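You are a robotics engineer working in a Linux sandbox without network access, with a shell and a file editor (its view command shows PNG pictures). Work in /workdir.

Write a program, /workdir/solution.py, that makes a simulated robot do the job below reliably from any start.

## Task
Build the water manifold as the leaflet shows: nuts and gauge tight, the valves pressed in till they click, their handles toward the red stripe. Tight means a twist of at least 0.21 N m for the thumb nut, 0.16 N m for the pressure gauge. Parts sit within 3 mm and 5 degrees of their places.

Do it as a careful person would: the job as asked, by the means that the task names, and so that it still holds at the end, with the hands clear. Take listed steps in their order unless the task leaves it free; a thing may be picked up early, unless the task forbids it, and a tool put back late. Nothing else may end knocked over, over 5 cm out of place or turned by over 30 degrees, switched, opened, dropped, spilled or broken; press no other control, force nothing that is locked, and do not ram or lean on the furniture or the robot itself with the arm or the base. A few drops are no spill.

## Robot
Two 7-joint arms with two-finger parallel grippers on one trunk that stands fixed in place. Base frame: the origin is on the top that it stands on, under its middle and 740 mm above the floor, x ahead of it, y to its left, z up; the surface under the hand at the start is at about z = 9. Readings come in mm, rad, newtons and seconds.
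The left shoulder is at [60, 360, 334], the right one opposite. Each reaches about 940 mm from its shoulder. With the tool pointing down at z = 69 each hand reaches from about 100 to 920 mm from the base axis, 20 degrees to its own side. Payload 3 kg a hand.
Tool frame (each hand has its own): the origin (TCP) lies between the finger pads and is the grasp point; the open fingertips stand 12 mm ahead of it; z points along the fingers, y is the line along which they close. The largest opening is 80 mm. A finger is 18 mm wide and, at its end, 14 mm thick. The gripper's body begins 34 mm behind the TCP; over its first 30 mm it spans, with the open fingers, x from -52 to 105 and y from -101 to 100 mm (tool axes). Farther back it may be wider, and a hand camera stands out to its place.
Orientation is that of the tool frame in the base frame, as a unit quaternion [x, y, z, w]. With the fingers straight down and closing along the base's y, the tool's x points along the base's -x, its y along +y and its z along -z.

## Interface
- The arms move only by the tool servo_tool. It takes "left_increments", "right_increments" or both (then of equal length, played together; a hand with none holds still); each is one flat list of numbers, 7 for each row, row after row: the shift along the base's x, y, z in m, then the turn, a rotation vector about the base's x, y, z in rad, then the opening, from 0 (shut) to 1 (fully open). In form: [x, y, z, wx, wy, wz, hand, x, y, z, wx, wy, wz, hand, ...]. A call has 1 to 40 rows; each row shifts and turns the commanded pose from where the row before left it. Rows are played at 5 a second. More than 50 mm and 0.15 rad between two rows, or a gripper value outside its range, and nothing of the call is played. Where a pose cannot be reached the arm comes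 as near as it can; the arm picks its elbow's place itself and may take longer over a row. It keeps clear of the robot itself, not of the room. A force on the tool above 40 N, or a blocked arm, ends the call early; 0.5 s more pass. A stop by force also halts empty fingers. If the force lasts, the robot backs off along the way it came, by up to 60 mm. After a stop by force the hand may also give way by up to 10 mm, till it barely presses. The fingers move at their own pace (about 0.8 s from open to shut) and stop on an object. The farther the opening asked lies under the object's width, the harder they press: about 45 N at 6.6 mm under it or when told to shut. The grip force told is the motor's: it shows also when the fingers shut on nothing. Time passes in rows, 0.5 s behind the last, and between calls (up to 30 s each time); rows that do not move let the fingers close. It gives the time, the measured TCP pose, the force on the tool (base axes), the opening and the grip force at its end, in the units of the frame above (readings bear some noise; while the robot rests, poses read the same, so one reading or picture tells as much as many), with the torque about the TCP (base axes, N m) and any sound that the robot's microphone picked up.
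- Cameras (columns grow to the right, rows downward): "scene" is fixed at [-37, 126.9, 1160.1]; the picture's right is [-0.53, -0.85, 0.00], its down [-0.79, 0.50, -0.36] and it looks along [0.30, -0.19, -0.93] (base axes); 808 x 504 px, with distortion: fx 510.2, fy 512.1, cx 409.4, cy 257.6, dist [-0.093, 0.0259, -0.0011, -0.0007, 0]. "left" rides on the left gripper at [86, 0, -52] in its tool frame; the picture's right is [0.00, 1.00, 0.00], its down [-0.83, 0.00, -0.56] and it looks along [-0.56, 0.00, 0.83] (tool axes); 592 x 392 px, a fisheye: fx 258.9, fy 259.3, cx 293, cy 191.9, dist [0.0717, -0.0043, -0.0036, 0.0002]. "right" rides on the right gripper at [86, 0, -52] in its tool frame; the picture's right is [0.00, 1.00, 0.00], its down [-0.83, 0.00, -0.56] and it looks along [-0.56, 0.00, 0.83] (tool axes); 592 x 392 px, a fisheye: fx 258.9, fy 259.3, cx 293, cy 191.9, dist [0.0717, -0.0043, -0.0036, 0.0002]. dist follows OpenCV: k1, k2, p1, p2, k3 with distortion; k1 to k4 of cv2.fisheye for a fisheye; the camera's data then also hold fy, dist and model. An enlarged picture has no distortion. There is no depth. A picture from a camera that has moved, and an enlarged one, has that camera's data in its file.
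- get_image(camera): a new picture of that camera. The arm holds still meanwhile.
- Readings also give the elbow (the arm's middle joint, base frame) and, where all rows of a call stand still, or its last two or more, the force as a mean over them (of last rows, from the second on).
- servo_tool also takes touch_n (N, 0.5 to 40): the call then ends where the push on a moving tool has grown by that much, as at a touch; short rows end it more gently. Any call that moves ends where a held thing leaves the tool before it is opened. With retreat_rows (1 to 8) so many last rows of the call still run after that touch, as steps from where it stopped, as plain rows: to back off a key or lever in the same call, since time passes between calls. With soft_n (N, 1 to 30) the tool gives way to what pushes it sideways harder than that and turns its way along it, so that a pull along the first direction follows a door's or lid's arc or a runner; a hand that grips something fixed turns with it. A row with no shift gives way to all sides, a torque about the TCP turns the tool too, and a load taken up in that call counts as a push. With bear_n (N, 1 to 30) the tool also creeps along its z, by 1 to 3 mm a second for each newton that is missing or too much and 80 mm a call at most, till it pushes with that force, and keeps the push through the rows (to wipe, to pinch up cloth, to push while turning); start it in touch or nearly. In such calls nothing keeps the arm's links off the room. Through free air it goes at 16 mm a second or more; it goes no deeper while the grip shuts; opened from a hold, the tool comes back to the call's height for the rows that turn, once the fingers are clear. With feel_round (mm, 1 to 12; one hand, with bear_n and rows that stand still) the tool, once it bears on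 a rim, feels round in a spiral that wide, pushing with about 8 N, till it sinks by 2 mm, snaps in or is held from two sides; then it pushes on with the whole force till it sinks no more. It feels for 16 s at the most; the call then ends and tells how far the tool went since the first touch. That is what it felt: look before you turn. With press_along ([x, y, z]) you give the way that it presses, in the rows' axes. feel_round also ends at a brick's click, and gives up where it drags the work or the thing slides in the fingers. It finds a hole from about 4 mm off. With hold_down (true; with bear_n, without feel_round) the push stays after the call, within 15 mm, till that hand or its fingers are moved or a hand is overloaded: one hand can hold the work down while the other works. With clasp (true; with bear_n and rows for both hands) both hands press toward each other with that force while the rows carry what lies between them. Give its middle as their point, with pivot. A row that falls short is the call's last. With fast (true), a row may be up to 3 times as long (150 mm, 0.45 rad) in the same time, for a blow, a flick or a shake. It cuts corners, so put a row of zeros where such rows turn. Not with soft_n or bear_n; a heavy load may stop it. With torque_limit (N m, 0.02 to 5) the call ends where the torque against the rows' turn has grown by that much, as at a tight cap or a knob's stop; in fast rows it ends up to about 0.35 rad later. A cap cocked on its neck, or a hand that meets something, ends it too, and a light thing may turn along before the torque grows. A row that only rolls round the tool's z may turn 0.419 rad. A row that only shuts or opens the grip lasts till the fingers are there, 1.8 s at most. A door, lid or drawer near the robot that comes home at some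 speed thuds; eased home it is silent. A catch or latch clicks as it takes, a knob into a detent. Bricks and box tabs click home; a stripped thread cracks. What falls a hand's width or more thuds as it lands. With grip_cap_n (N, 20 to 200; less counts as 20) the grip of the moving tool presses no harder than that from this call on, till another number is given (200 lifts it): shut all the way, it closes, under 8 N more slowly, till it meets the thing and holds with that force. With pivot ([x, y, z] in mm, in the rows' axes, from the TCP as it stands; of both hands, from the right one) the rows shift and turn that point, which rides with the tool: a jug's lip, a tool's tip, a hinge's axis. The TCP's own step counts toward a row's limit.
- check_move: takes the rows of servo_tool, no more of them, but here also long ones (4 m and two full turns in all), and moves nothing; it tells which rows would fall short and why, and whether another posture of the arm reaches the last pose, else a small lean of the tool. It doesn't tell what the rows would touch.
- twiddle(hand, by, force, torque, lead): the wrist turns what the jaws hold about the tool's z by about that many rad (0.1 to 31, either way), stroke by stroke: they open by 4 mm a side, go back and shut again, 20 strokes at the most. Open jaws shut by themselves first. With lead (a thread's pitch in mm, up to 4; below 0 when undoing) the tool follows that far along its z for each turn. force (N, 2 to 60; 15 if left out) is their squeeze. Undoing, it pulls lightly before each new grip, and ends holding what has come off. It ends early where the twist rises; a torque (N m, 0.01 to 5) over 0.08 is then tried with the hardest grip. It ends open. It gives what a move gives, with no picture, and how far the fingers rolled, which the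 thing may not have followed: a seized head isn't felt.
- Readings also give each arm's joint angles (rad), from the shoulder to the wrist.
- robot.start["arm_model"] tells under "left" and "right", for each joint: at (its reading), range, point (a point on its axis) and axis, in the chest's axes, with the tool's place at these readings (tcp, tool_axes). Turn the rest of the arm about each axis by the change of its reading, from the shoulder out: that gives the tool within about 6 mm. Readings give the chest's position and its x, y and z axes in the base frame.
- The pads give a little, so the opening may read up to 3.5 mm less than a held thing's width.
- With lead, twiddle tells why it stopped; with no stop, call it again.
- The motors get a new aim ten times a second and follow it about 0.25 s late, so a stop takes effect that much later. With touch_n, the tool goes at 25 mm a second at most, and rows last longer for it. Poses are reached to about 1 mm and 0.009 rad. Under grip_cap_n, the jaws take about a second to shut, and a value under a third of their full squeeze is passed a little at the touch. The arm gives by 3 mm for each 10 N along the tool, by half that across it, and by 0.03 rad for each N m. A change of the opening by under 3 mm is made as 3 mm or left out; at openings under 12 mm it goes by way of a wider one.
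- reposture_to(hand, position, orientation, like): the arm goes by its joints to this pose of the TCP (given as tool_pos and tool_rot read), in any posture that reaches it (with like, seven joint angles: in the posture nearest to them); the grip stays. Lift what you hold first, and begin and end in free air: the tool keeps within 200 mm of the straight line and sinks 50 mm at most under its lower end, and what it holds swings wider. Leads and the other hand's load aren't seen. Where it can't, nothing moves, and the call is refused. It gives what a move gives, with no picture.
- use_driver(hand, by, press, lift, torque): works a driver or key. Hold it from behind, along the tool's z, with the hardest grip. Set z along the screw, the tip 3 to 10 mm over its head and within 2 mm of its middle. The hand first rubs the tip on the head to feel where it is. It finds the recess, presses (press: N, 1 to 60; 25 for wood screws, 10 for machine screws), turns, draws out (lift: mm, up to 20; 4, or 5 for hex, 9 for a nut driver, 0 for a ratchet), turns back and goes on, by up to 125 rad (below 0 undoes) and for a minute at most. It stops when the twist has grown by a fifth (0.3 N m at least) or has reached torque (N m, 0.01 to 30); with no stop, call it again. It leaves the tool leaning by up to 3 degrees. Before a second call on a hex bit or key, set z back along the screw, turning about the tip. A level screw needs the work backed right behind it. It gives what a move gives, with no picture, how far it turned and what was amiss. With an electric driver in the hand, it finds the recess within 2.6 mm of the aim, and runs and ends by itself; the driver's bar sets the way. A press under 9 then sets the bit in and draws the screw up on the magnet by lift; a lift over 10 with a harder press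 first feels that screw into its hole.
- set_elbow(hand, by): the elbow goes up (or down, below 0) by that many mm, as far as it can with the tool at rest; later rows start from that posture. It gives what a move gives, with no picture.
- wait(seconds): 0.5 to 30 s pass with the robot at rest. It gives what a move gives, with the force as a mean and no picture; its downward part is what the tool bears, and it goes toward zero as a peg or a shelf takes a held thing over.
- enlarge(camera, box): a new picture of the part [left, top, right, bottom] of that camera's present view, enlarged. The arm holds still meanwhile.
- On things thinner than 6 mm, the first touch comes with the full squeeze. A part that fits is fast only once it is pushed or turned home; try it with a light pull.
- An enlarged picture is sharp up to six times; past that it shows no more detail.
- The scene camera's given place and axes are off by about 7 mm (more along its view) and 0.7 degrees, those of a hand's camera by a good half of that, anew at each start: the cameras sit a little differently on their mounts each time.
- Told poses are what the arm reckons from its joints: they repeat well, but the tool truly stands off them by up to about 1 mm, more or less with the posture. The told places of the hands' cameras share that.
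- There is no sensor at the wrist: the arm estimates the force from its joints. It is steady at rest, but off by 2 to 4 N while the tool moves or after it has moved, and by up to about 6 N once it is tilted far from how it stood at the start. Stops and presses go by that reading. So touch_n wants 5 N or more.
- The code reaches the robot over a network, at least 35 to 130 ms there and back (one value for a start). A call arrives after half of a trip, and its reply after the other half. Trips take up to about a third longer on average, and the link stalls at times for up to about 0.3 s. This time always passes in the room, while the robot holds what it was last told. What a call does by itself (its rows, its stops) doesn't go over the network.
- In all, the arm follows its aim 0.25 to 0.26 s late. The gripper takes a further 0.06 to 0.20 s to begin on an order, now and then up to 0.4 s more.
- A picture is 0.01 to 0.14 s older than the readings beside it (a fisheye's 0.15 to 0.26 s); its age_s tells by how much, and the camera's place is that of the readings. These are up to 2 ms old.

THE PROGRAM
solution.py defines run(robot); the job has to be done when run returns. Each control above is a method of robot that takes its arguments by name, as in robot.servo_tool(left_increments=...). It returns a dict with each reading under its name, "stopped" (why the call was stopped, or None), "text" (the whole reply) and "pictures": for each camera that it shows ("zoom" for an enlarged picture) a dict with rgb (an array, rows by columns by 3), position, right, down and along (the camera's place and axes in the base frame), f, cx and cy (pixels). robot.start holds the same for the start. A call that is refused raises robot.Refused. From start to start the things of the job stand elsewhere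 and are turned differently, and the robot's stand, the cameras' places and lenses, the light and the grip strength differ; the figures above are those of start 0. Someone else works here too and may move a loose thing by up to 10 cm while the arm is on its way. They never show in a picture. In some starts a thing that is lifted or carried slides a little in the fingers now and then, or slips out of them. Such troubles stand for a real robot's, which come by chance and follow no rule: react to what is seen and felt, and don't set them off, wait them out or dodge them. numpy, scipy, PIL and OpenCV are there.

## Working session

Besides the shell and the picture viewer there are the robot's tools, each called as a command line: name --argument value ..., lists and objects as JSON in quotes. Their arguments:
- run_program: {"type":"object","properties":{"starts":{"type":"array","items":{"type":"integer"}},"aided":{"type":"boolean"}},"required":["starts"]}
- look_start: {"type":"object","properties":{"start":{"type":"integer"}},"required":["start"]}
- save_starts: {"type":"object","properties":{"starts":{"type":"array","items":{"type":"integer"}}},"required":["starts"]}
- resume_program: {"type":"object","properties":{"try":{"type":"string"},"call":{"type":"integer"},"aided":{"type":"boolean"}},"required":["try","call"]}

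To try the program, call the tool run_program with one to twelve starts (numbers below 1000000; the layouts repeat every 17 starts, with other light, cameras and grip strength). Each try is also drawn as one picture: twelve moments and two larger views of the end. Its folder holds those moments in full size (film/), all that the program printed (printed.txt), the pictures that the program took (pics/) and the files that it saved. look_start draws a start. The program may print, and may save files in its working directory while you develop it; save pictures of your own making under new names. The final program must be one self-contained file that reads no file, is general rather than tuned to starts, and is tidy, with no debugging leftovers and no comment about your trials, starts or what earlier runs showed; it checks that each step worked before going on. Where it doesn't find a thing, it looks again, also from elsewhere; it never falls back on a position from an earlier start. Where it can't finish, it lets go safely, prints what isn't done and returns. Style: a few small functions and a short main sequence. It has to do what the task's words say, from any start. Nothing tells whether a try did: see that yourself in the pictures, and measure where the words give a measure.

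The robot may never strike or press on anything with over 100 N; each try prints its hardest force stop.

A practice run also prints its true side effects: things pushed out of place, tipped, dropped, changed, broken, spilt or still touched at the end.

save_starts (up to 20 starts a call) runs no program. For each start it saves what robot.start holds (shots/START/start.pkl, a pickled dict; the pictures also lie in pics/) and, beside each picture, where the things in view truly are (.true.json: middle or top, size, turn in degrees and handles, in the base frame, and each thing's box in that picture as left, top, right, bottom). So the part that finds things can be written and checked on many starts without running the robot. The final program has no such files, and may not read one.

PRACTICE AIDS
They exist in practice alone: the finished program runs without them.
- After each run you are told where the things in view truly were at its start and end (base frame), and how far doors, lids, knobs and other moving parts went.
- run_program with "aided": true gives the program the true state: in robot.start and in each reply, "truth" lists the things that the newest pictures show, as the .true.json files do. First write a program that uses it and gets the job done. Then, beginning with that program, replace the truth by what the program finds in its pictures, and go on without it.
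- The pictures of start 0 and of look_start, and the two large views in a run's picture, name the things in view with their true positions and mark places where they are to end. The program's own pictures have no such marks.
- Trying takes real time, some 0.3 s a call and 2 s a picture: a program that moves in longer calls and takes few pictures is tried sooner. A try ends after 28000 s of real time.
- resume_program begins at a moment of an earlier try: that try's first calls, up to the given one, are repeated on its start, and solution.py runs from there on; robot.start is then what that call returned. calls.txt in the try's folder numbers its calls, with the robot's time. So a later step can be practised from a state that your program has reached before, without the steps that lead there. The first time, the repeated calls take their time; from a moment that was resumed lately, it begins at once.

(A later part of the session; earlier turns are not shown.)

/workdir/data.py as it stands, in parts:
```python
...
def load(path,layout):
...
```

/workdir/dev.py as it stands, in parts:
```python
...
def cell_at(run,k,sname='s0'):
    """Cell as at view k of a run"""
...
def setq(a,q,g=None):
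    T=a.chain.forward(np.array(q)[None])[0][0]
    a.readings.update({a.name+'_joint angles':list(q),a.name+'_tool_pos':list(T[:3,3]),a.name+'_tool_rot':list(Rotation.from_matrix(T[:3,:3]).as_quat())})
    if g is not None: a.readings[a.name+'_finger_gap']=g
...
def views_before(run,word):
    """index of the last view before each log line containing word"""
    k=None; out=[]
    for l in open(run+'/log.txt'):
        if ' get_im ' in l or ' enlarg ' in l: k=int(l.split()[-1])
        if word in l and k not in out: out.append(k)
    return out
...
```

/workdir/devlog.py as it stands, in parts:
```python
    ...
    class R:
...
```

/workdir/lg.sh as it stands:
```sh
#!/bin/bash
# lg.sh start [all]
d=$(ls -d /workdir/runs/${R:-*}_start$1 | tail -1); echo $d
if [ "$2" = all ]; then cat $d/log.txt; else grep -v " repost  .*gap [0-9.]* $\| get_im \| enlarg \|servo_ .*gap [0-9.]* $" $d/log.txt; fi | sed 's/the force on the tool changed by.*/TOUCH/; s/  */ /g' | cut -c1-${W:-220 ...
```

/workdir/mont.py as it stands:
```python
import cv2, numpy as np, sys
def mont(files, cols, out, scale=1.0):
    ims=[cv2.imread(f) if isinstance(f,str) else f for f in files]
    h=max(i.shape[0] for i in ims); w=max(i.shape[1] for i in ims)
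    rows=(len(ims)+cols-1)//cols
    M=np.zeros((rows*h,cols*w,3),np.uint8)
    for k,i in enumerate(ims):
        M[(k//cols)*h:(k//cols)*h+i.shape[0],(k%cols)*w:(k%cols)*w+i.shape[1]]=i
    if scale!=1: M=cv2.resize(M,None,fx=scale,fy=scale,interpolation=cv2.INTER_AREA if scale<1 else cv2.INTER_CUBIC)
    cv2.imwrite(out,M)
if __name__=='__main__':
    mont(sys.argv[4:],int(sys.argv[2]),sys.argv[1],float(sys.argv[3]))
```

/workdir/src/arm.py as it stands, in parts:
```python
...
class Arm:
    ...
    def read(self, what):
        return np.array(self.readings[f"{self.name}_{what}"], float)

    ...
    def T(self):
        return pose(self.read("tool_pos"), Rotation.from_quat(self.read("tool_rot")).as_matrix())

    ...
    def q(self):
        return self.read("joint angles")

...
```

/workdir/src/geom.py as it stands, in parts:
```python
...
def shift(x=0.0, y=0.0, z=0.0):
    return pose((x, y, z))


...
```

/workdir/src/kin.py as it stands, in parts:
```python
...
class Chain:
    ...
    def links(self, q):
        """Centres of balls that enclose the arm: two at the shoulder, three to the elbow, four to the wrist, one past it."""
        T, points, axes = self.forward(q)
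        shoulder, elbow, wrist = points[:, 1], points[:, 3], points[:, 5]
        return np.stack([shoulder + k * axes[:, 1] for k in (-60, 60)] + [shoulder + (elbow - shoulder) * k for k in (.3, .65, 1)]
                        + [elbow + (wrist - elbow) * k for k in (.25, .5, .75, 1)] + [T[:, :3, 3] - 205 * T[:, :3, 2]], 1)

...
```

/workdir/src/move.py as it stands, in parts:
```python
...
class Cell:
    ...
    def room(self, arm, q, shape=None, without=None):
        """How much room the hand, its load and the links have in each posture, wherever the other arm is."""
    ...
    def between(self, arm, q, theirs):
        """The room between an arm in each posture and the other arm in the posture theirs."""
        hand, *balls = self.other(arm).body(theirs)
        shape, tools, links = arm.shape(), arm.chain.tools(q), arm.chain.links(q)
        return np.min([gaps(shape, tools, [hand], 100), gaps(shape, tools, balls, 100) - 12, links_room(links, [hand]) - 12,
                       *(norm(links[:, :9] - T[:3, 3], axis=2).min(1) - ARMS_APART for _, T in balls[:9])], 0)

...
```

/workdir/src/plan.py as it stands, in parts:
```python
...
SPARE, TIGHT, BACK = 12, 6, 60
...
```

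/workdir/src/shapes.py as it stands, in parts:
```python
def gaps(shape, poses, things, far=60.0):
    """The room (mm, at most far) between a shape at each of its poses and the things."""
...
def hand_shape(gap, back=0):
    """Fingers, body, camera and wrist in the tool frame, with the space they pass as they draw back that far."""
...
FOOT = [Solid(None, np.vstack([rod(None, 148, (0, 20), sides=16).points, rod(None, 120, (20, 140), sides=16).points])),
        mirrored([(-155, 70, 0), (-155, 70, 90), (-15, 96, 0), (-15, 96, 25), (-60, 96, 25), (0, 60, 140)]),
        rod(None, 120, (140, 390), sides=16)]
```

```bash
cd /workdir && R=026 W=230 ./lg.sh 43 | sed -n '150,186p;263,322p'
```

```text
 # search blue valve [113.91 38.96 12.33] [0. 1. 0.] score 1.38 ERR [-0.1 -0. 0.3] tilt 90/91
 # search gauge [228.92 92.42 20.92] [ 0. -0. 1.] score 1.64 ERR [-0.1 0.4 -0.1] tilt 0/0
 # pick gauge right 62 [ 0. 0. 31.] [ 0. 0. -1.] [ 0. 0. -1.]
 # last look [-0.01 -0.02 0.01] [0. 0. 1.25] q 0.82 ERR [-0.1 0.4 -0.1] tilt 0/0
 # hold gauge [-0.19 -0.05 -0.13] [ 0. -0.04 0. ] q 0.91 ERR [ 0.3 0.8 -0.2] tilt 0/1
 # hold gauge [-0.06 0.1 -0.09] [0.02 0.1 0. ] q 0.76 ERR [-0.3 1. -0. ] tilt 0/1
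 # aim [ 0.45 -0.32 0.05] q 0.51
 # hold gauge [ 0.01 0.17 -0.05] [ 0.02 -0.04 -0. ] q 0.85 ERR [-0.8 0.1 -0.2] tilt 0/1
 # aim [ 0.14 -0.5 0.02] q 0.61
412 1092s/1482 R servo_ {'touch_n': 6} d=[-0.24 -0.03 -8.98] [387.3 225.2 99.6] F [0.2 0.6 2.3] gap 49.9 stopped in row 5 (right hand): TOUCH
 # left [ 0.54 -0.07 4.98]
 # pull None [ 0.4 -0.5 3.7]
 # TROUBLE the gauge has not caught its thread
 # hold gauge [0.4 0.17 0.5 ] [-0. -0.14 0. ] q 0.70 ERR [0.4 0.2 0.4] tilt 0/4
 # aim [ 0.37 -0.33 0.05] q 0.53
 # hold gauge [ 0.07 -0.04 0.03] [-0.01 -0.12 -0. ] q 0.69 ERR [ 0.5 -0.3 -0.1] tilt 1/4
 # aim [ 0.44 -0.49 0.01] q 0.59
424 1116s/1515 R servo_ {'touch_n': 6} d=[-0.34 -0.03 -9.75] [386.8 226.9 100.4] F [-0.3 -0.2 1.9] gap 50.1 stopped in row 5 (right hand): TOUCH
 # left [-0.06 1.03 5.25]
 # pull None [-0.3 0.1 3.9]
 # TROUBLE the gauge has not caught its thread
432 1140s/1547 R servo_ {'touch_n': 6} d=[ 0. 0. -54.95] [161.5 131. 31.4] F [-0.1 0.3 2.4] gap 50.0 stopped in row 19 (right hand): TOUCH
 # search blue valve [185.07 -9.51 12.49] [0. 1. 0.] score 1.56 ERR [ 0.1 -0.5 0.5] tilt 90/91
 # search blue valve [113.63 38.46 12.32] [0. 1. 0.] score 1.55 ERR [-0.4 -0.5 0.3] tilt 90/91
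 # search gauge [159.81 131.24 20.86] [ 0. -0. 1.] score 1.67 ERR [-0.2 0.2 -0.1] tilt 0/0
 # pick gauge right 62 [ 0. 0. 31.] [ 0. 0. -1.] [ 0. 0. -1.]
 # last look [-0.12 -0.08 0.02] [ 0. 0. -3.76] q 0.71 ERR [-0.3 0.2 -0.1] tilt 0/0
 # hold gauge [0.08 0.05 0.11] [-0. 0.03 -0. ] q 0.79 ERR [-0.7 0.7 0.4] tilt 0/0
 # hold gauge [-0.11 0.22 -0.02] [ 0.01 0.13 -0. ] q 0.74 ERR [0.1 0.9 0.1] tilt 0/0
 # aim [ 0.54 -0.47 0.04] q 0.59
 # hold gauge [-0.13 0.02 -0.19] [ 0.01 -0.06 0. ] q 0.84 ERR [-0.4 0.5 -0. ] tilt 1/1
 # aim [ 0.24 -0.57 0.01] q 0.58
461 1215s/1714 R servo_ {'touch_n': 6} d=[-0.34 0.54 -9.66] [386.7 224.9 99.4] F [-1. -0.3 2.4] gap 49.2 stopped in row 5 (right hand): TOUCH
 # left [-0.26 -0.24 5.26]
463 1223s/1729 R servo_ {'touch_n': 9} d=[0. 0. 6.] [385.4 226.1 98.3] F [1.2 2.3 1.3] gap 49.1 stopped in row 11 (right hand): TOUCH
 # pull stopped in row 11 (right hand): TOUCH
467 1301s/1818 R twiddl {'by': 17.35686600145992, 'lead': 1.35, 'torque': 0.27} [385.9 225.9 93.7] F [0.7 1.1 2.3] gap 74.0 fingers rolled: 15.743 | strokes: 7 | stopped: the twist at the wrist rose to the torque asked for
SAVED s10 call 658
 # search red valve [583.42 -70.91 12.4 ] [-0. 1. -0.] score 1.68 ERR [0.4 0.1 0.4] tilt 90/91
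 # pick red valve left 27 [0. 4. 4.5] [ 0. -1. 0.] [-0. 0. -1.]
 # last look [0.51 0.85 0.49] [ 0. 0. -0.48] q 0.87 ERR [1. 0.7 0.9] tilt 90/91
 # hold red valve [0.02 0.17 0.13] [-0. 0.21 0.01] q 0.63 ERR [1. 0.3 0.6] tilt 90/91
 # meet 23 [ 0. 0. 48.] [ 0. 0. -1.] [[ 0.04 -0.66 -0.75]
 [350.78 96.52 141.34]]
 # hold red valve [ 0.03 -0.3 -0.03] [0. 0.41 0.03] q 0.88 ERR [0.7 0.4 0.4] tilt 51/52
 # taker sees [-0.21 0.1 -0.07] [ 0.11 0.04 -0.03] q 0.89 ERR [0.5 0.4 0.4] tilt 52/52
 # hold red valve [ 0.03 0.2 -0.33] [0.01 0.13 0.01] q 0.67 ERR [ 0.7 -0.6 0.6] tilt 52/51
 # TROUBLE the right arm has no free way
 # hold red valve [ 0.06 -0.01 -0.19] [ 0.01 0. -0. ] q 0.79 ERR [ 0.3 -0.3 0.4] tilt 2/1
 # aim [ 0.44 -0.36 0.14] q 0.57
 # hold red valve [ 0.14 0.22 -0.26] [0.02 0.09 0.01] q 0.78 ERR [ 0.6 -0.3 1.2] tilt 2/1
 # aim [ 0.12 -0.81 0.17] q 0.56
707 1771s/2448 R servo_ {'touch_n': 6} d=[ -0.06 -0.02 -13.77] [295. 402.2 117.7] F [1.1 0. 2.1] gap 23.4 stopped in row 5 (right hand): TOUCH
 # left [ 0.46 0.12 13.37]
708 1779s/2463 R servo_ {'bear_n': 8, 'feel_round': 3, 'press_along': [0, 0, -1]} d=[0. 0. 0.] [294.6 402.3 110.3] F [ 0. -0.1 1.5] gap 23.3 the right tool went since the first touch: [-0.2, 0.6, -5.4] | stopped in row 3 (right ha
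 # left after feeling [0.06 0.22 5.97]
709 1784s/2471 R servo_ {'touch_n': 30} d=[ -0.06 -0.22 -20.97] [295.6 402.1 105.8] F [-0.4 0.1 3.6] gap 23.3 heard: snap | stopped in row 21 (right hand): TOUCH
 # left [1.06 0.02 1.47]
 # TROUBLE no way was found
 # again red valve right 35 [ 0. 0. 44.] [ 0. 0. -1.]
 # TROUBLE no way was found
 # again red valve right 35 [ 0. 0. 44.] [ 0. 0. -1.]
 # TROUBLE no way was found
 # again red valve right 35 [ 0. 0. 44.] [ 0. 0. -1.]
 # TROUBLE no way was found
 # again red valve right 35 [ 0. 0. 44.] [ 0. 0. -1.]
 # sits red valve [1.06 0.14 0.75] [-0.24 0.24 -1.17] q 0.68 ERR [ 0.2 0.9 -0.4] tilt 1/1
SAVED s11 call 780
 # search red valve [517.02 173.83 12.2 ] [ 0. 1. -0.] score 1.64 ERR [0. 0.8 0.2] tilt 90/91
 # pick red valve left 27 [0. 7.73 2.43] [ 0. -0.97 0.26] [-0.25 0.06 -0.97]
 # last look [0.64 0.39 0.17] [-0. -0. -0.18] q 0.86 ERR [0.7 1.3 0.4] tilt 90/91
 # hold red valve [0.06 0.15 0.01] [ 0.01 -0.09 -0.13] q 0.63 ERR [ 0.4 0.9 -0.1] tilt 90/91
 # meet 35 [ 6. 0. 48.] [ 0. 0. -1.] [[ 0.22 -0.8 -0.56]
 [380.57 -40.33 141.66]]
 # hold red valve [-0.04 0.01 -0.61] [-0.01 -0.18 0.01] q 0.70 ERR [-0.6 0.7 -0.2] tilt 50/51
 # taker sees [-0.31 0.08 0.07] [ 0.12 0.1 -0.01] q 0.83 ERR [-0.8 0.6 -0.1] tilt 50/51
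 # hold red valve [-0.03 0.38 -0.31] [-0.01 0.02 0.02] q 0.65 ERR [-0.8 0.3 0.7] tilt 50/51
 # hold red valve [ 0.43 -0.12 0.01] [0.01 0.02 0.03] q 0.72 ERR [ 0.7 -1.3 -0.1] tilt 1/2
 # aim [-0. -0.29 0.04] q 0.75
 # hold red valve [ 0.31 0.12 -0.05] [-0. -0.02 0.05] q 0.76 ERR [ 0.6 -0.1 0.5] tilt 1/2
 # aim [ 0.09 -0.25 0.02] q 0.70
828 2248s/4523 R servo_ {'touch_n': 6} d=[ -0.3 0.46 -13.7 ] [288.4 345.3 114.1] F [1.3 1.3 1.7] gap 35.8 stopped in row 6 (right hand): TOUCH
 # left [ 0.2 0.04 10.9 ]
829 2255s/4538 R servo_ {'bear_n': 8, 'feel_round': 3, 'press_along': [0, 0, -1]} d=[0. 0. 0.] [288.7 345.9 108.9] F [1.4 3. 1.9] gap 35.7 the right tool went since the first touch: [0.2, 0.5, -5.3] | stopped in row 3 (right hand)
 # left after feeling [0.5 0.64 5.7 ]
830 2260s/4549 R servo_ {'touch_n': 30} d=[ -0.5 -0.64 -20.7 ] [289.1 346.1 104.4] F [-0.6 0. 1.3] gap 35.7 heard: snap | stopped in row 21 (right hand): TOUCH
 # left [0.9 0.84 1.2 ]
 # sits red valve [-0.05 1.38 2.91] [-0.92 0.42 0.57] q 0.67 ERR [0.3 1.4 1.5] tilt 1/3
 # TROUBLE the red valve does not sit in its place
 # again red valve right 35 [ 0. 0. 44.] [ 0. 0. -1.]
 # sits red valve [0.72 0.08 1.62] [-0.59 -0.2 -0.96] q 0.63 ERR [0.7 1. 0.1] tilt 2/2
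SAVED s12 call 857
 # search red valve [ 163.7 -106.34 12.28] [-0. 1. -0.] score 1.57 ERR [0.7 0.7 0.3] tilt 90/91
 # pick red valve left 27 [0. 4. 4.5] [ 0. -1. 0.] [ 0. -0. -1.]
 # last look [-0.52 0.24 0.35] [-0. -0. -0.09] q 0.90 ERR [0.2 0.9 0.6] tilt 90/91
 # hold red valve [-0.09 0. -0.19] [0. 0.2 0.03] q 0.87 ERR [-0.1 0.2 0.5] tilt 91/91
 # meet 23 [ 0. 0. 48.] [ 0. 0. -1.] [[ -0.13 -0.54 -0.83]
```

```bash
cd /workdir && R=026 W=260 ./lg.sh 43 all | awk '/^41[0-9] |^42[3-7] |^46[0-4] /' ; echo; R=026 W=200 ./lg.sh 43 all | awk '/^70[0-9] /,/^780 /' | grep -v "get_im\|enlarg" | cut -c1-170 | head -70
```

```text
410 1089s/1478 R get_im [386.8 225.7 113.4] F [1.2 1.6 0.6] gap 49.9 84
411 1091s/1479 R servo_ {'touch_n': 8} d=[-0.04 -0.43 -7.78] [387. 225.3 105.1] F [ 1.4 -0.3 1.1] gap 49.9 
412 1092s/1482 R servo_ {'touch_n': 6} d=[-0.24 -0.03 -8.98] [387.3 225.2 99.6] F [0.2 0.6 2.3] gap 49.9 stopped in row 5 (right hand): TOUCH
413 1097s/1490 R servo_ {'bear_n': 6, 'pivot': [-0.7063436808780921, 0.3930437689230928, -0.0], 'torque_limit': 0.2} d=[0. 0. 0.] [384.7 225.6 99.4] F [ 0.2 -0.1 6.1] gap 49.9 
414 1100s/1495 R servo_ {'touch_n': 9} d=[0. 0. 6.] [385.1 225.1 103.1] F [-1.1 1.1 0.8] gap 50.2 
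415 1102s/1498 R servo_ {'touch_n': 15} d=[ 0. 0. 48.13] [385.4 225.2 150.9] F [ 0.1 -1.1 -0.3] gap 50.1 
416 1104s/1499 R servo_ d=[0. 0. 0.] [385.5 225.2 151. ] F [ 0.1 -0.9 -0.2] gap 50.1 
417 1108s/1504 R repost [385.9 226.3 142.4] F [ 1.9 0. -0.4] gap 50.1 
419 1109s/1506 R get_im [385.9 226.3 142.5] F [ 2. 0. -0.4] gap 50.1 85
423 1114s/1513 R servo_ {'touch_n': 8} d=[-0.04 0.07 -6.85] [387.2 225.9 106.4] F [1.1 0.6 0.2] gap 50.1 
424 1116s/1515 R servo_ {'touch_n': 6} d=[-0.34 -0.03 -9.75] [386.8 226.9 100.4] F [-0.3 -0.2 1.9] gap 50.1 stopped in row 5 (right hand): TOUCH
425 1120s/1524 R servo_ {'bear_n': 6, 'pivot': [-0.35067124321329857, -0.2895176416336369, -0.0], 'torque_limit': 0.2} d=[0. 0. 0.] [386. 225. 100.1] F [-2.6 -3.9 6.4] gap 50.1 
426 1123s/1528 R servo_ {'touch_n': 9} d=[0. 0. 6.] [385.7 225.1 104. ] F [-0.4 -0.7 -1.1] gap 50.1 
427 1126s/1531 R servo_ {'touch_n': 15} d=[ 0. 0. 48.13] [386.1 226. 152.1] F [-0.2 0.9 1.1] gap 50.1 
460 1214s/1710 R servo_ {'touch_n': 8} d=[-0.34 -0.96 -6.96] [387.3 224.6 105.3] F [1.8 0.7 2.7] gap 49.1 
461 1215s/1714 R servo_ {'touch_n': 6} d=[-0.34 0.54 -9.66] [386.7 224.9 99.4] F [-1. -0.3 2.4] gap 49.2 stopped in row 5 (right hand): TOUCH
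462 1220s/1724 R servo_ {'bear_n': 6, 'pivot': [-0.6842479833721313, 0.47295820542629485, -0.0], 'torque_limit': 0.2} d=[0. 0. 0.] [385.4 226.2 98.3] F [1.6 1.4 5.6] gap 49.1 
463 1223s/1729 R servo_ {'touch_n': 9} d=[0. 0. 6.] [385.4 226.1 98.3] F [1.2 2.3 1.3] gap 49.1 stopped in row 11 (right hand): TOUCH
464 1224s/1730 R servo_ {'touch_n': 6} d=[0. 0.1 0. ] [385.4 226.1 98.3] F [1.3 1.8 1.1] gap 49.1 

700 1764s/2435 R repost [295.4 402.5 154.6] F [2.1 1.4 1.4] gap 23.4 
 # hold red valve [ 0.06 -0.01 -0.19] [ 0.01 0. -0. ] q 0.79 ERR [ 0.3 -0.3 0.4] tilt 2/1
 # aim [ 0.44 -0.36 0.14] q 0.57
703 1767s/2440 R servo_ {'touch_n': 8} d=[ 0.21 -0.51 -24.44] [295.2 402.1 129.5] F [ 1.2 -1. 0.5] gap 23.4 
 # hold red valve [ 0.14 0.22 -0.26] [0.02 0.09 0.01] q 0.78 ERR [ 0.6 -0.3 1.2] tilt 2/1
 # aim [ 0.12 -0.81 0.17] q 0.56
706 1770s/2445 R servo_ {'touch_n': 8} d=[-0.46 -0.02 -7.17] [294.6 402.1 122.1] F [1.6 0. 0.4] gap 23.4 
707 1771s/2448 R servo_ {'touch_n': 6} d=[ -0.06 -0.02 -13.77] [295. 402.2 117.7] F [1.1 0. 2.1] gap 23.4 stopped in row 5 (right hand): TOUCH
 # left [ 0.46 0.12 13.37]
708 1779s/2463 R servo_ {'bear_n': 8, 'feel_round': 3, 'press_along': [0, 0, -1]} d=[0. 0. 0.] [294.6 402.3 110.3] F [ 0. -0.1 1.5] gap 23.3 the right tool went since the
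 # left after feeling [0.06 0.22 5.97]
709 1784s/2471 R servo_ {'touch_n': 30} d=[ -0.06 -0.22 -20.97] [295.6 402.1 105.8] F [-0.4 0.1 3.6] gap 23.3 heard: snap | stopped in row 21 (right hand): TOUCH
 # left [1.06 0.02 1.47]
710 1786s/2473 R servo_ d=[0. 0. 0.] [295.5 402. 105.8] F [-0.1 0.7 3.6] gap 30.3 
711 1787s/2474 R servo_ d=[-1.2 -0. 59.99] [293.7 402.1 166. ] F [0.7 0.8 1. ] gap 30.3 
 # TROUBLE no way was found
714 1820s/2877 R servo_ d=[0. 0. 0.] [293.7 402.2 165.9] F [0.8 0.6 1.1] gap 47.3 
715 1821s/2878 L repost [434.1 223.9 397.8] F [ 0.8 0.8 -1.3] gap 26.6 
716 1837s/2902 R servo_ d=[0. 0. 0.] [293.6 402.3 165.6] F [0.9 0.9 1.2] gap 47.3 
717 1838s/2903 L repost [434.2 224.1 397.8] F [ 0.9 0.7 -1.2] gap 26.6 
718 1854s/2925 R servo_ d=[0. 0. 0.] [293.6 402.3 165.6] F [0.8 0.8 1.2] gap 35.3 
719 1854s/2926 L repost [434.2 224.1 397.8] F [ 1. 0.7 -1.2] gap 26.6 
720 1855s/2926 R repost [293.8 402. 162.3] F [1.4 0.3 0.7] gap 35.3 
 # again red valve right 35 [ 0. 0. 44.] [ 0. 0. -1.]
721 1858s/2928 R servo_ {'touch_n': 8} d=[ 0.21 0.35 -40.22] [293.6 402.1 121.2] F [ 1.8 -0.9 0.5] gap 35.3 
722 1859s/2928 R servo_ {'touch_n': 8} d=[ 0.92 0.35 -19.12] [293.9 402.4 102.1] F [0.2 1.3 2.8] gap 35.3 
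723 1861s/2930 R servo_ d=[0. 0. 0.] [294.2 402.2 102.3] F [ 0.9 -0.8 2.8] gap 23.5 
724 1862s/2932 R servo_ d=[0. 0. 0.] [294.2 402.2 102.2] F [0.2 0.7 2.3] gap 30.5 
725 1864s/2933 R servo_ d=[-1.68 -0.36 59.98] [292.8 401.5 162.4] F [2. 0.3 0.2] gap 30.5 
 # TROUBLE no way was found
728 1897s/3306 R servo_ d=[0. 0. 0.] [292.9 401.7 162.8] F [1.7 0.2 0.2] gap 47.5 
729 1898s/3307 L repost [434.2 224.1 397.8] F [ 1.1 0.8 -1.3] gap 26.6 
730 1913s/3330 R servo_ d=[0. 0. 0.] [292.9 401.7 162.8] F [1.7 0.1 0.2] gap 47.5 
731 1914s/3330 L repost [434.2 224.1 397.8] F [ 1.1 0.8 -1.2] gap 26.6 
732 1930s/3354 R servo_ d=[0. 0. 0.] [292.9 401.7 162.7] F [1.7 0.1 0.3] gap 35.5 
733 1931s/3355 L repost [434.2 224.1 397.7] F [ 0.9 0.8 -1.1] gap 26.6 
734 1932s/3355 R repost [293.8 402.4 161.9] F [ 1.4 -1. 1.2] gap 35.5 
 # again red valve right 35 [ 0. 0. 44.] [ 0. 0. -1.]
735 1934s/3357 R servo_ {'touch_n': 8} d=[ 0.21 -0.05 -39.82] [293.3 402. 121.5] F [1.5 0.2 3.7] gap 35.5 
736 1936s/3358 R servo_ {'touch_n': 8} d=[ 1.22 0.45 -19.41] [294.3 403. 102.5] F [-0.3 0.6 0.8] gap 35.5 
737 1937s/3360 R servo_ d=[0. 0. 0.] [294.6 402.5 102.7] F [ 0.7 -2.1 2.4] gap 23.5 
738 1939s/3362 R servo_ d=[0. 0. 0.] [294.5 402.5 102.6] F [ 0.1 -0.3 1.9] gap 30.5 
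739 1941s/3363 R servo_ d=[-1.2 -0.48 59.99] [293.2 402. 162.8] F [2.6 0.8 1.1] gap 30.5 
 # TROUBLE no way was found
742 1973s/3733 R servo_ d=[0. 0. 0.] [293.3 402. 162.7] F [2.5 0.6 1.1] gap 47.5 
743 1974s/3734 L repost [434.2 224.1 397.8] F [ 0.9 0.9 -1.2] gap 26.6 
744 1990s/3758 R servo_ d=[0. 0. 0.] [293.2 402. 162.7] F [2.5 0.6 1.1] gap 47.5 
745 1991s/3758 L repost [434.2 224.1 397.8] F [ 1. 0.9 -1.2] gap 26.6 
746 2008s/3782 R servo_ d=[0. 0. 0.] [293.3 402. 162.6] F [2.5 0.5 1.2] gap 35.5 
747 2008s/3783 L repost [434.2 224.1 397.8] F [ 0.9 0.8 -1.2] gap 26.6 
748 2009s/3783 R repost [293.2 402. 162.6] F [2.5 0.5 1.1] gap 35.5 
 # again red valve right 35 [ 0. 0. 44.] [ 0. 0. -1.]
749 2012s/3784 R servo_ {'touch_n': 8} d=[ 0.81 0.35 -40.53] [294.7 402.8 122.2] F [ 0.3 -2.6 3. ] gap 35.5 
750 2013s/3785 R servo_ {'touch_n': 8} d=[ -0.18 -0.35 -20.12] [294.1 402. 101.4] F [1.4 1.1 0.2] gap 35.5 
751 2015s/3787 R servo_ d=[0. 0. 0.] [294.2 402.1 101.6] F [2.1 0.7 0. ] gap 23.5 
752 2016s/3789 R servo_ d=[0. 0. 0.] [294.2 402.1 101.5] F [ 1.6 0.7 -0.5] gap 30.5 
753 2018s/3790 R servo_ d=[-1.68 -0.24 59.98] [293. 402.1 162.4] F [ 0.5 -1.5 -0.1] gap 30.5 
756 2051s/4110 L repost [453.2 290.2 398.7] F [-0.2 0.9 -1.9] gap 26.6 
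757 2070s/4138 L repost [453.2 290.2 398.4] F [-0.1 1. -1.8] gap 26.6 
 # TROUBLE no way was found
758 2074s/4143 R servo_ d=[0. 0. 0.] [292.9 402.2 161.9] F [ 0.4 -0.1 0.8] gap 47.5 
759 2075s/4143 L repost [453.2 290.2 398.4] F [-0.1 1. -1.8] gap 26.6 
760 2092s/4168 R servo_ d=[0. 0. 0.] [292.9 402.2 161.9] F [ 0.2 -0.1 0.9] gap 47.5 
761 2093s/4169 L repost [453.2 290.2 398.4] F [-0.1 0.9 -1.8] gap 26.6 
762 2109s/4193 R servo_ d=[0. 0. 0.] [292.9 402.2 161.9] F [0.1 0. 0.8] gap 35.5 
763 2110s/4194 L repost [453.2 290.2 398.4] F [-0.1 0.9 -1.8] gap 26.6 
764 2111s/4194 R repost [292.9 402.2 161.9] F [0.1 0. 0.9] gap 35.5 
 # again red valve right 35 [ 0. 0. 44.] [ 0. 0. -1.]
765 2113s/4196 R servo_ {'touch_n': 8} d=[ 1.11 0.15 -39.82] [294.1 402.1 122.5] F [ 1.5 -0.1 0.4] gap 35.5 
766 2115s/4197 R servo_ {'touch_n': 8} d=[ 0.42 0.35 -20.42] [294. 403. 101.7] F [1.1 0.8 3.2] gap 35.5 
```

```bash
cd /workdir && export OMP_NUM_THREADS=1 OPENBLAS_NUM_THREADS=1 && cat > a_.py <<'E'
from dev import *
import time
run='/workdir/runs/026_start43'
sw=[]
with open(run+'/swings.pkl','rb') as f:
    while True:
        try: sw.append(pickle.load(f))
        except EOFError: break
for s in sw:
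    if 684<=s['n']<=781: print(s['n'],s['arm'],s['q0'],'->',s['q1'],s['ok'],s['load'])
ks=views_before(run,'no way was found'); print(ks)
cell=cell_at(run,ks[0]); L,R=cell.arms
s=[s for s in sw if s['n']>=714][0]
R.load=None; setq(R,s['oq'],30); setq(L,s['q0'],26)
print('R',R.q,cell.room(R,R.q[None]),cell.between(R,R.q[None],L.q))
print('L',L.q,cell.room(L,L.q[None]),cell.between(L,L.q[None],R.q))
print(R.chain.links(R.q[None])[0]); print(L.chain.links(L.q[None])[0])
E
python3 a_.py
```

```text
691 left [ 0.5  -0.32  0.05  2.91  1.44  0.59 -1.94] -> [ 0.11 -0.7  -0.13  2.7   0.24  1.35 -1.7 ] True None
692 left [ 0.12 -0.7  -0.13  2.71  0.23  1.35 -1.7 ] -> [ 0.17 -0.5   0.    2.4   0.    1.24 -1.5 ] True None
694 left [ 0.18 -0.5  -0.01  2.4  -0.    1.25 -1.5 ] -> [ 0.17 -0.5   0.    2.4   0.    1.24 -1.5 ] True None
695 right [ 0.17  0.24  0.61  2.39  1.34  0.73 -0.58] -> [ 1.12  0.38  0.06  2.05  1.04  0.94 -0.91] True red valve
696 right [ 1.15  0.38  0.03  2.05  1.04  0.95 -0.91] -> [ 1.15  0.57  0.06  1.82  0.82  1.12 -1.23] True red valve
697 right [ 1.17  0.57  0.03  1.82  0.83  1.13 -1.23] -> [ 1.22  0.89  0.04  1.22  0.45  1.42 -1.76] True red valve
698 right [ 1.24  0.89 -0.    1.21  0.48  1.44 -1.78] -> [ 1.25  0.97  0.    1.05  0.3   1.43 -1.94] True red valve
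699 right [ 1.24  0.97  0.02  1.05  0.29  1.43 -1.94] -> [ 1.22  1.09  0.12  0.82 -0.14  1.23 -1.82] True red valve
714 left [ 0.18 -0.5  -0.01  2.4  -0.    1.25 -1.5 ] -> [ 0.35 -0.5   0.    2.4   0.    1.24 -1.5 ] True None
716 left [ 0.35 -0.5   0.    2.4   0.    1.25 -1.5 ] -> [ 0.35 -0.5   0.    2.4   0.    1.24 -1.5 ] True None
718 left [ 0.35 -0.5   0.    2.4   0.    1.25 -1.5 ] -> [ 0.35 -0.5   0.    2.4   0.    1.24 -1.5 ] True None
719 right [ 1.2   1.08  0.16  0.81 -0.17  1.26 -1.81] -> [ 1.22  1.07  0.12  0.83 -0.13  1.23 -1.82] True None
728 left [ 0.35 -0.5   0.    2.4   0.    1.25 -1.5 ] -> [ 0.35 -0.5   0.    2.4   0.    1.24 -1.5 ] True None
730 left [ 0.35 -0.5   0.    2.4   0.    1.25 -1.5 ] -> [ 0.35 -0.5   0.    2.4   0.    1.24 -1.5 ] True None
732 left [ 0.35 -0.5   0.    2.4   0.    1.25 -1.5 ] -> [ 0.35 -0.5   0.    2.4   0.    1.24 -1.5 ] True None
733 right [ 1.2   1.07  0.17  0.84 -0.18  1.23 -1.81] -> [ 1.22  1.07  0.12  0.83 -0.13  1.23 -1.82] True None
742 left [ 0.35 -0.5   0.    2.4   0.    1.25 -1.5 ] -> [ 0.35 -0.5   0.    2.4   0.    1.24 -1.5 ] True None
744 left [ 0.35 -0.5   0.    2.4   0.    1.25 -1.5 ] -> [ 0.35 -0.5   0.    2.4   0.    1.24 -1.5 ] True None
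746 left [ 0.35 -0.5   0.    2.4   0.    1.25 -1.5 ] -> [ 0.35 -0.5   0.    2.4   0.    1.24 -1.5 ] True None
747 right [ 1.19  1.07  0.18  0.84 -0.19  1.23 -1.8 ] -> [ 1.22  1.07  0.12  0.83 -0.13  1.23 -1.82] True None
755 left [ 0.35 -0.5   0.    2.4   0.    1.25 -1.5 ] -> [ 0.17 -0.5   0.    2.4   0.    1.24 -1.5 ] True None
756 left [ 0.18 -0.5  -0.01  2.4  -0.01  1.24 -1.49] -> [ 0.17 -0.5   0.    2.4   0.    1.24 -1.5 ] True None
758 left [ 0.18 -0.5  -0.01  2.4  -0.01  1.24 -1.49] -> [ 0.17 -0.5   0.    2.4   0.    1.24 -1.5 ] True None
760 left [ 0.18 -0.5  -0.01  2.4  -0.01  1.24 -1.49] -> [ 0.17 -0.5   0.    2.4   0.    1.24 -1.5 ] True None
762 left [ 0.18 -0.5  -0.01  2.4  -0.01  1.24 -1.49] -> [ 0.17 -0.5   0.    2.4   0.    1.24 -1.5 ] True None
763 right [ 1.19  1.08  0.19  0.83 -0.2   1.24 -1.79] -> [ 1.22  1.07  0.12  0.83 -0.13  1.23 -1.82] True None
771 right [ 1.21  1.08  0.14  0.82 -0.16  1.24 -1.81] -> [ 1.1   1.52  0.27  0.34 -1.33  0.36 -2.76] True None
772 right [ 1.12  1.48  0.12  0.39 -1.23  0.33 -2.71] -> [ 0.9   1.42  0.85  0.7  -1.09  0.43 -2.64] True None
773 right [ 0.91  1.41  0.8   0.69 -1.04  0.41 -2.65] -> [ 0.8   1.38  0.84  0.85 -1.09  0.33 -2.63] True None
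774 right [ 0.81  1.37  0.82  0.84 -1.04  0.32 -2.64] -> [ 0.93  0.97  0.42  1.29 -0.1   0.45 -2.93] True None
775 right [ 0.94  0.97  0.41  1.29 -0.09  0.45 -2.94] -> [ 0.95  0.85  0.35  1.44 -0.05  0.56 -2.92] True None
776 right [ 0.92  0.86  0.39  1.44 -0.1   0.56 -2.88] -> [ 1.    0.83  0.34  1.45 -0.07  0.59 -3.04] True None
777 right [ 1.01  0.83  0.32  1.45 -0.05  0.59 -3.05] -> [ 0.94  0.64  0.37  1.63 -0.22  0.54 -3.26] True None
780 right [ 0.96  0.64  0.35  1.63 -0.2   0.54 -3.27] -> [ 0.92  0.38  0.37  1.97 -0.27  0.71 -3.01] True None
781 right [ 0.97  0.37  0.31  1.97 -0.23  0.69 -3.04] -> [ 0.82  0.1   0.33  2.09 -0.19  0.79 -2.56] True None
[140, 141, 142, 143]
R [ 1.2   1.08  0.16  0.81 -0.17  1.26 -1.82] [16.96] [14.05]
L [ 0.18 -0.5  -0.01  2.4  -0.    1.25 -1.5 ] [56.84] [14.05]
[[ 115.83 -381.54  334.1 ]
 [   3.82 -338.48  334.1 ]
 [  90.35 -269.83  357.23]
 [ 125.96 -164.62  384.22]
 [ 161.56  -59.42  411.21]
 [ 188.43   34.53  401.48]
 [ 215.3   128.47  391.76]
 [ 242.17  222.41  382.03]
 [ 269.04  316.35  372.31]
 [ 290.15  401.78  370.72]]
[[ 48.93 301.01 334.1 ]
 [ 71.02 418.96 334.1 ]
 [ 36.6  364.61 429.16]
 [  9.32 370.   540.06]
 [-17.95 375.39 650.96]
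 [ 78.05 358.24 639.51]
 [174.05 341.08 628.07]
 [270.06 323.93 616.63]
 [366.06 306.77 605.18]
 [452.67 291.17 602.7 ]]
```

```bash
cd /workdir && R=026 W=210 ./lg.sh 42 all | awk '/SAVED s12/,0' | grep -v "get_im\|enlarg" | head -60; R=026 W=210 ./lg.sh 42 | grep -B3 -A8 "force on the tool\|above 40\|40 N" | head -40
```

```text
SAVED s12 call 698
699 1721s/2312 R repost [ 221.9 -323.2 452.5] F [-1.8 1.4 -0.4] gap 30.4 
700 1722s/2313 R repost [ 269.2 -303.6 508.8] F [-2.2 -0.1 -0.6] gap 30.4 
701 1724s/2314 R repost [ 291.2 -275.6 622.3] F [-1.3 0.7 0.2] gap 30.4 
702 1727s/2316 L repost [ 240. -417.2 142.3] F [-1.5 0.5 2. ] gap 26.4 
705 1729s/2319 R repost [ 291.6 -275.8 622.7] F [-1.6 -0.5 -0.3] gap 30.4 
706 1731s/2320 L repost [ 235.4 -402. 141.9] F [-0.9 -1.6 2.7] gap 26.4 
 # search red valve [ 162.5 -431.16 12.23] [ 0. 1. -0.] score 1.29 ERR [ 0.5 -0.2 0.2] tilt 90/91
709 1738s/2331 R servo_ d=[0. 0. 0.] [ 291.5 -275.8 622.7] F [-1.7 -0.7 -0.1] gap 78.5 
710 1741s/2334 L repost [ 259.4 -281.8 297.8] F [-1.5 -0.9 1.4] gap 26.4 
711 1743s/2335 L repost [ 150.1 -105.9 215.9] F [-0.4 -1.5 2.5] gap 26.4 
712 1745s/2336 L repost [259.1 14.9 397.3] F [-0.4 -1.6 1.3] gap 26.4 
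713 1747s/2339 R repost [ 340.5 -358.3 407.5] F [-0.4 0.2 -0.9] gap 78.5 
714 1750s/2340 R repost [ 204.7 -434.6 59.8] F [-1.3 1.1 -0.6] gap 78.5 
 # pick red valve right 79 [ 5.66 5.66 33.4 ] [-0.71 -0.71 0. ] [-0.7 0.07 -0.71]
 # last look [-0.93 0.29 0.2 ] [ 0. -0. -0.7] q 0.76 ERR [-0.8 0.1 0.4] tilt 90/91
717 1754s/2343 R servo_ {'touch_n': 8} d=[-29.8 2.27 -27.77] [ 175.3 -432.6 32.1] F [-1.6 0.4 0.7] gap 78.5 
718 1755s/2344 R servo_ {'touch_n': 8} d=[-14.25 1.83 -14.01] [ 170.1 -432.1 27.3] F [-1.8 1.6 -0.3] gap 78.5 
719 1757s/2346 R servo_ {'touch_n': 15} d=[34.8 -2.5 32.7] [ 205.8 -433.3 60.3] F [-1.9 1.1 -0.5] gap 78.5 
 # TROUBLE the red valve was not where the fingers went
720 1760s/2348 R repost [ 434.1 -222.9 398.9] F [ 0. -1. 0.8] gap 78.5 
721 1774s/2377 R repost [ 334.2 -367.8 560.5] F [1.2 0.2 0.1] gap 78.5 
722 1776s/2378 R repost [ 274.1 -236.1 622.3] F [-0.3 0. -0.1] gap 78.5 
723 1778s/2381 L repost [359.5 -76.1 264.2] F [-1.5 -0.7 2.6] gap 26.4 
724 1780s/2382 L repost [ 232.7 -328.6 262.2] F [-0.4 0.1 2.4] gap 26.4 
727 1783s/2385 R repost [ 291.9 -276.3 622. ] F [-0.7 2.1 0.1] gap 78.5 
728 1785s/2387 L repost [ 473.9 -347.7 197.3] F [-0.3 -1.7 2. ] gap 26.4 
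729 1787s/2388 L repost [ 234.1 -398.8 142.3] F [-1.2 -1.8 2.3] gap 26.4 
 # search red valve [ 161.96 -430.91 12.21] [ 0. 1. -0.] score 1.29 ERR [-0. 0.1 0.2] tilt 90/91
732 1793s/2398 R servo_ d=[0. 0. 0.] [ 292.3 -275.7 621.9] F [-1.3 0.4 1. ] gap 78.5 
733 1797s/2402 L repost [415.8 -67.6 317. ] F [-0.8 -1.5 1.8] gap 26.4 
734 1799s/2403 L repost [258.5 14.4 397.6] F [ 0.3 -2.4 3.5] gap 26.4 
735 1801s/2404 R repost [ 290.4 -315.9 301.3] F [-0.7 1.9 1.2] gap 78.5 
736 1803s/2405 R repost [ 204.4 -435.6 60.3] F [-0.5 1.2 0. ] gap 78.5 
 # pick red valve right 79 [ 5.66 5.66 33.4 ] [-0.71 -0.71 0. ] [-0.7 0.08 -0.71]
 # last look [-0.65 -0.12 0.1 ] [ 0. -0. 0.09] q 0.74 ERR [-0.6 -0. 0.3] tilt 90/91
739 1807s/2408 R servo_ {'touch_n': 8} d=[-28.91 3.13 -28.27] [ 175.2 -433.3 32.9] F [-1.5 0.8 1. ] gap 78.5 
740 1808s/2409 R servo_ {'touch_n': 8} d=[-13.95 2.4 -14.93] [ 169.9 -431.5 27.1] F [-0.6 1. -0.3] gap 78.5 
741 1810s/2411 R servo_ {'touch_n': 15} d=[34.3 -4.1 33.3] [ 203.8 -435.8 59.7] F [-2. 1.5 -0.3] gap 78.5 
 # TROUBLE the red valve was not where the fingers went
742 1813s/2412 R repost [ 434.9 -223.6 398.2] F [-1.3 0.5 0.7] gap 78.5 
743 1826s/2433 R repost [ 352.7 -347.6 378.9] F [-0.7 0.7 0.2] gap 78.5 
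744 1828s/2434 R repost [ 306.8 -359.8 622.6] F [-0.3 0.5 1.1] gap 78.5 
745 1831s/2436 L repost [ 403.6 -120.4 308.7] F [-1. -0.4 3.1] gap 26.4 
746 1833s/2438 L repost [ 258.8 -353.7 262.6] F [0.6 0.1 2. ] gap 26.4 
749 1837s/2441 L repost [550.9 108.7 362.4] F [-1.1 -1.6 2.9] gap 26.4 
750 1839s/2443 L repost [259.6 14.3 398.2] F [-0.2 -0.3 3.4] gap 26.4 
751 1842s/2444 R repost [ 230. -528.1 296.4] F [-1.1 -0.3 2.2] gap 78.5 
752 1844s/2445 R repost [ 242.2 -595.7 224.9] F [-1.8 1.6 1. ] gap 78.5 
 # search red valve [ 161.94 -430.76 12.33] [-0. 1. -0.] score 1.00 ERR [-0.1 0.2 0.3] tilt 90/91
755 1850s/2455 R servo_ d=[0. 0. 0.] [ 242.3 -595.7 225. ] F [-1.7 1.5 0.7] gap 78.5 
756 1855s/2458 R repost [ 209.9 -436.7 59.9] F [-2.3 0.9 0.5] gap 78.5 
 # pick red valve right 79 [11.66 5.66 33.4 ] [-0.71 -0.71 0. ] [-0.7 0.08 -0.71]
 # last look [-1.13 -0.3 0.17] [ 0. -0. 0.38] q 0.76 ERR [-1. -0.1 0.5] tilt 90/91
759 1859s/2461 R servo_ {'touch_n': 8} d=[-29.04 3.57 -27.71] [ 181.4 -432.7 32.5] F [-1.4 1.6 0.5] gap 78.5 
760 1861s/2462 R servo_ {'touch_n': 8} d=[-14.5 1.13 -14.34] [ 170.2 -431.7 21.3] F [-1.5 1.5 0.9] gap 78.5 
761 1864s/2464 R servo_ {'touch_n': 15} d=[39.8 -5. 38.7] [ 209.6 -436.6 59.8] F [-2.4 2.2 -0.1] gap 78.5 
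 # TROUBLE the red valve was not where the fingers went
762 1868s/2467 R repost [ 283.1 -301.2 431.8] F [-0.5 0.5 -0.3] gap 78.5 
763 1869s/2468 R repost [ 303.1 -317.1 622.3] F [-0.3 0.2 0.7] gap 78.5 
 # left [ 0.37 -0.21 5.28]
394 1066s/1466 R servo_ {'touch_n': 9} d=[0. 0. 6.] [ 383.5 -172. 99. ] F [ 3.5 -2.1 -1.2] gap 49.5 stopped in row 9 (right hand): TOUCH
 # pull stopped in row 9 (right hand): TOUCH
398 1094s/1495 R twiddl {'by': 20.597093194793118, 'lead': 1.35, 'torque': 0.27} [ 384.3 -172.5 98.8] F [ 0.2 -0.8 0.4] gap 49.5 stopped: the force on the tool passed its limit at 40 N (the readings are from af
 # left [-0.23 1.59 4.48]
399 1158s/1568 R twiddl {'by': 20.14709319479308, 'lead': 1.35, 'torque': 0.27} [ 384.7 -172.7 95.2] F [-0.5 -0.3 -1.8] gap 75.2 fingers rolled: 12.636 | strokes: 7 | stopped: the twist at the wrist rose to the
 # left [0.17 1.39 0.88]
 # sits gauge [-0.1 -0.13 -1.06] [ 0.37 0.26 -0.4 ] q 0.69 ERR [ 0.2 -0.3 -2.4] tilt 0/0
SAVED s7 call 406
 # search blue valve [ 234.05 -608.13 12.24] [0. 1. 0.] score 1.54 ERR [-1. -0.1 0.2] tilt 90/91
 # pick blue valve right 27 [0. 6.93 0.5 ] [ 0. -0.87 0.5 ] [-0.45 0.21 -0.87]
 # last look [-0.03 0.77 0.01] [-0. -0. -0.14] q 0.89 ERR [-1. 0.7 0.2] tilt 90/91
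```

```bash
cd /workdir && export OMP_NUM_THREADS=1 OPENBLAS_NUM_THREADS=1 && cat > a_.py <<'E'
from dev import *
feet={'left':(FOOT,shift(60,360)),'right':(FOOT,shift(60,-360))}
out=[]
for run in sorted(glob.glob('/workdir/runs/02[0-6]_*')):
    try: L=open(run+'/log.txt').read().split('\n')
    except: continue
    for i,l in enumerate(L):
        if l.startswith('  # pick'):
            k=next((int(m.split()[-1]) for m in L[i:i+4] if ' enlarg ' in m),None)
            if k is None or not os.path.exists(f'{run}/v{k:03d}.pkl'): continue
            d=pickle.load(open(f'{run}/v{k:03d}.pkl','rb')); T=d['tool']@shift(z=BACK)
            g=[gaps(hand_shape(round(d['gap'])),T,[feet[n]],100)[0] for n in (d['h'],'left' if d['h']=='right' else 'right')]
            bad=any('not where' in m for m in L[i:i+10])
            if min(g)<50 or bad: print(run[-11:],l[8:40],np.round(g,1),T[:3,3],'q4 %.2f'%d['q'][d['h']=='right'][3],'BAD' if bad else '')
E
python3 a_.py
```

```text
/022_start7  strap left 36 [-5.66  0.   18.6 [ 23.7 100. ] [132.7  498.98  18.73] q4 2.93 
/022_start8  red valve right 47 [ 6.    5.66 [  8.7 100. ] [ 160.05 -446.01   18.05] q4 2.90 
/024_start0  blue valve right 47 [ 6.  4. 30 [ 28.3 100. ] [ 210.93 -486.83   16.5 ] q4 2.85 
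026_start37  blue valve left 27 [0.  4.  4.5 [100.   33.1] [ 103.77 -138.74   15.49] q4 2.38 
026_start42  strap right 36 [ 1.29  0.   17. [100.   32.8] [213.54 328.71  18.1 ] q4 1.20 BAD
026_start42  strap right 36 [ 1.29  0.   17. [100.   32.2] [212.77 329.13  17.45] q4 1.21 
026_start42  red valve right 79 [ 5.66  5.66 [ 21.7 100. ] [ 162.43 -430.8    17.68] q4 2.92 BAD
026_start42  red valve right 79 [ 5.66  5.66 [ 21.7 100. ] [ 161.83 -431.     18.12] q4 2.92 BAD
026_start42  red valve right 79 [11.66  5.66 [ 27.2 100. ] [ 167.21 -431.87   18.13] q4 2.90 BAD
026_start42  red valve right 79 [ 5.66  5.66 [ 21.7 100. ] [ 161.37 -431.87   17.94] q4 2.92 BAD
026_start42  red valve right 79 [11.66  5.66 [ 27.6 100. ] [ 168.44 -432.22   17.36] q4 2.90 BAD
026_start42  red valve right 79 [11.66  5.66 [ 27.3 100. ] [ 167.94 -431.61   17.93] q4 2.90 BAD
026_start44  red valve left 27 [ 0.    5.66  [100.   34.3] [ 191.91 -243.25   17.82] q4 2.20 
026_start47  red valve right 47 [ 6.  4. 30. [100.   41.2] [125.85 151.38  16.14] q4 2.33 
026_start50  red valve left 27 [0.  4.  4.5] [100.   33.4] [ 120.99 -181.74   16.64] q4 2.23 
```

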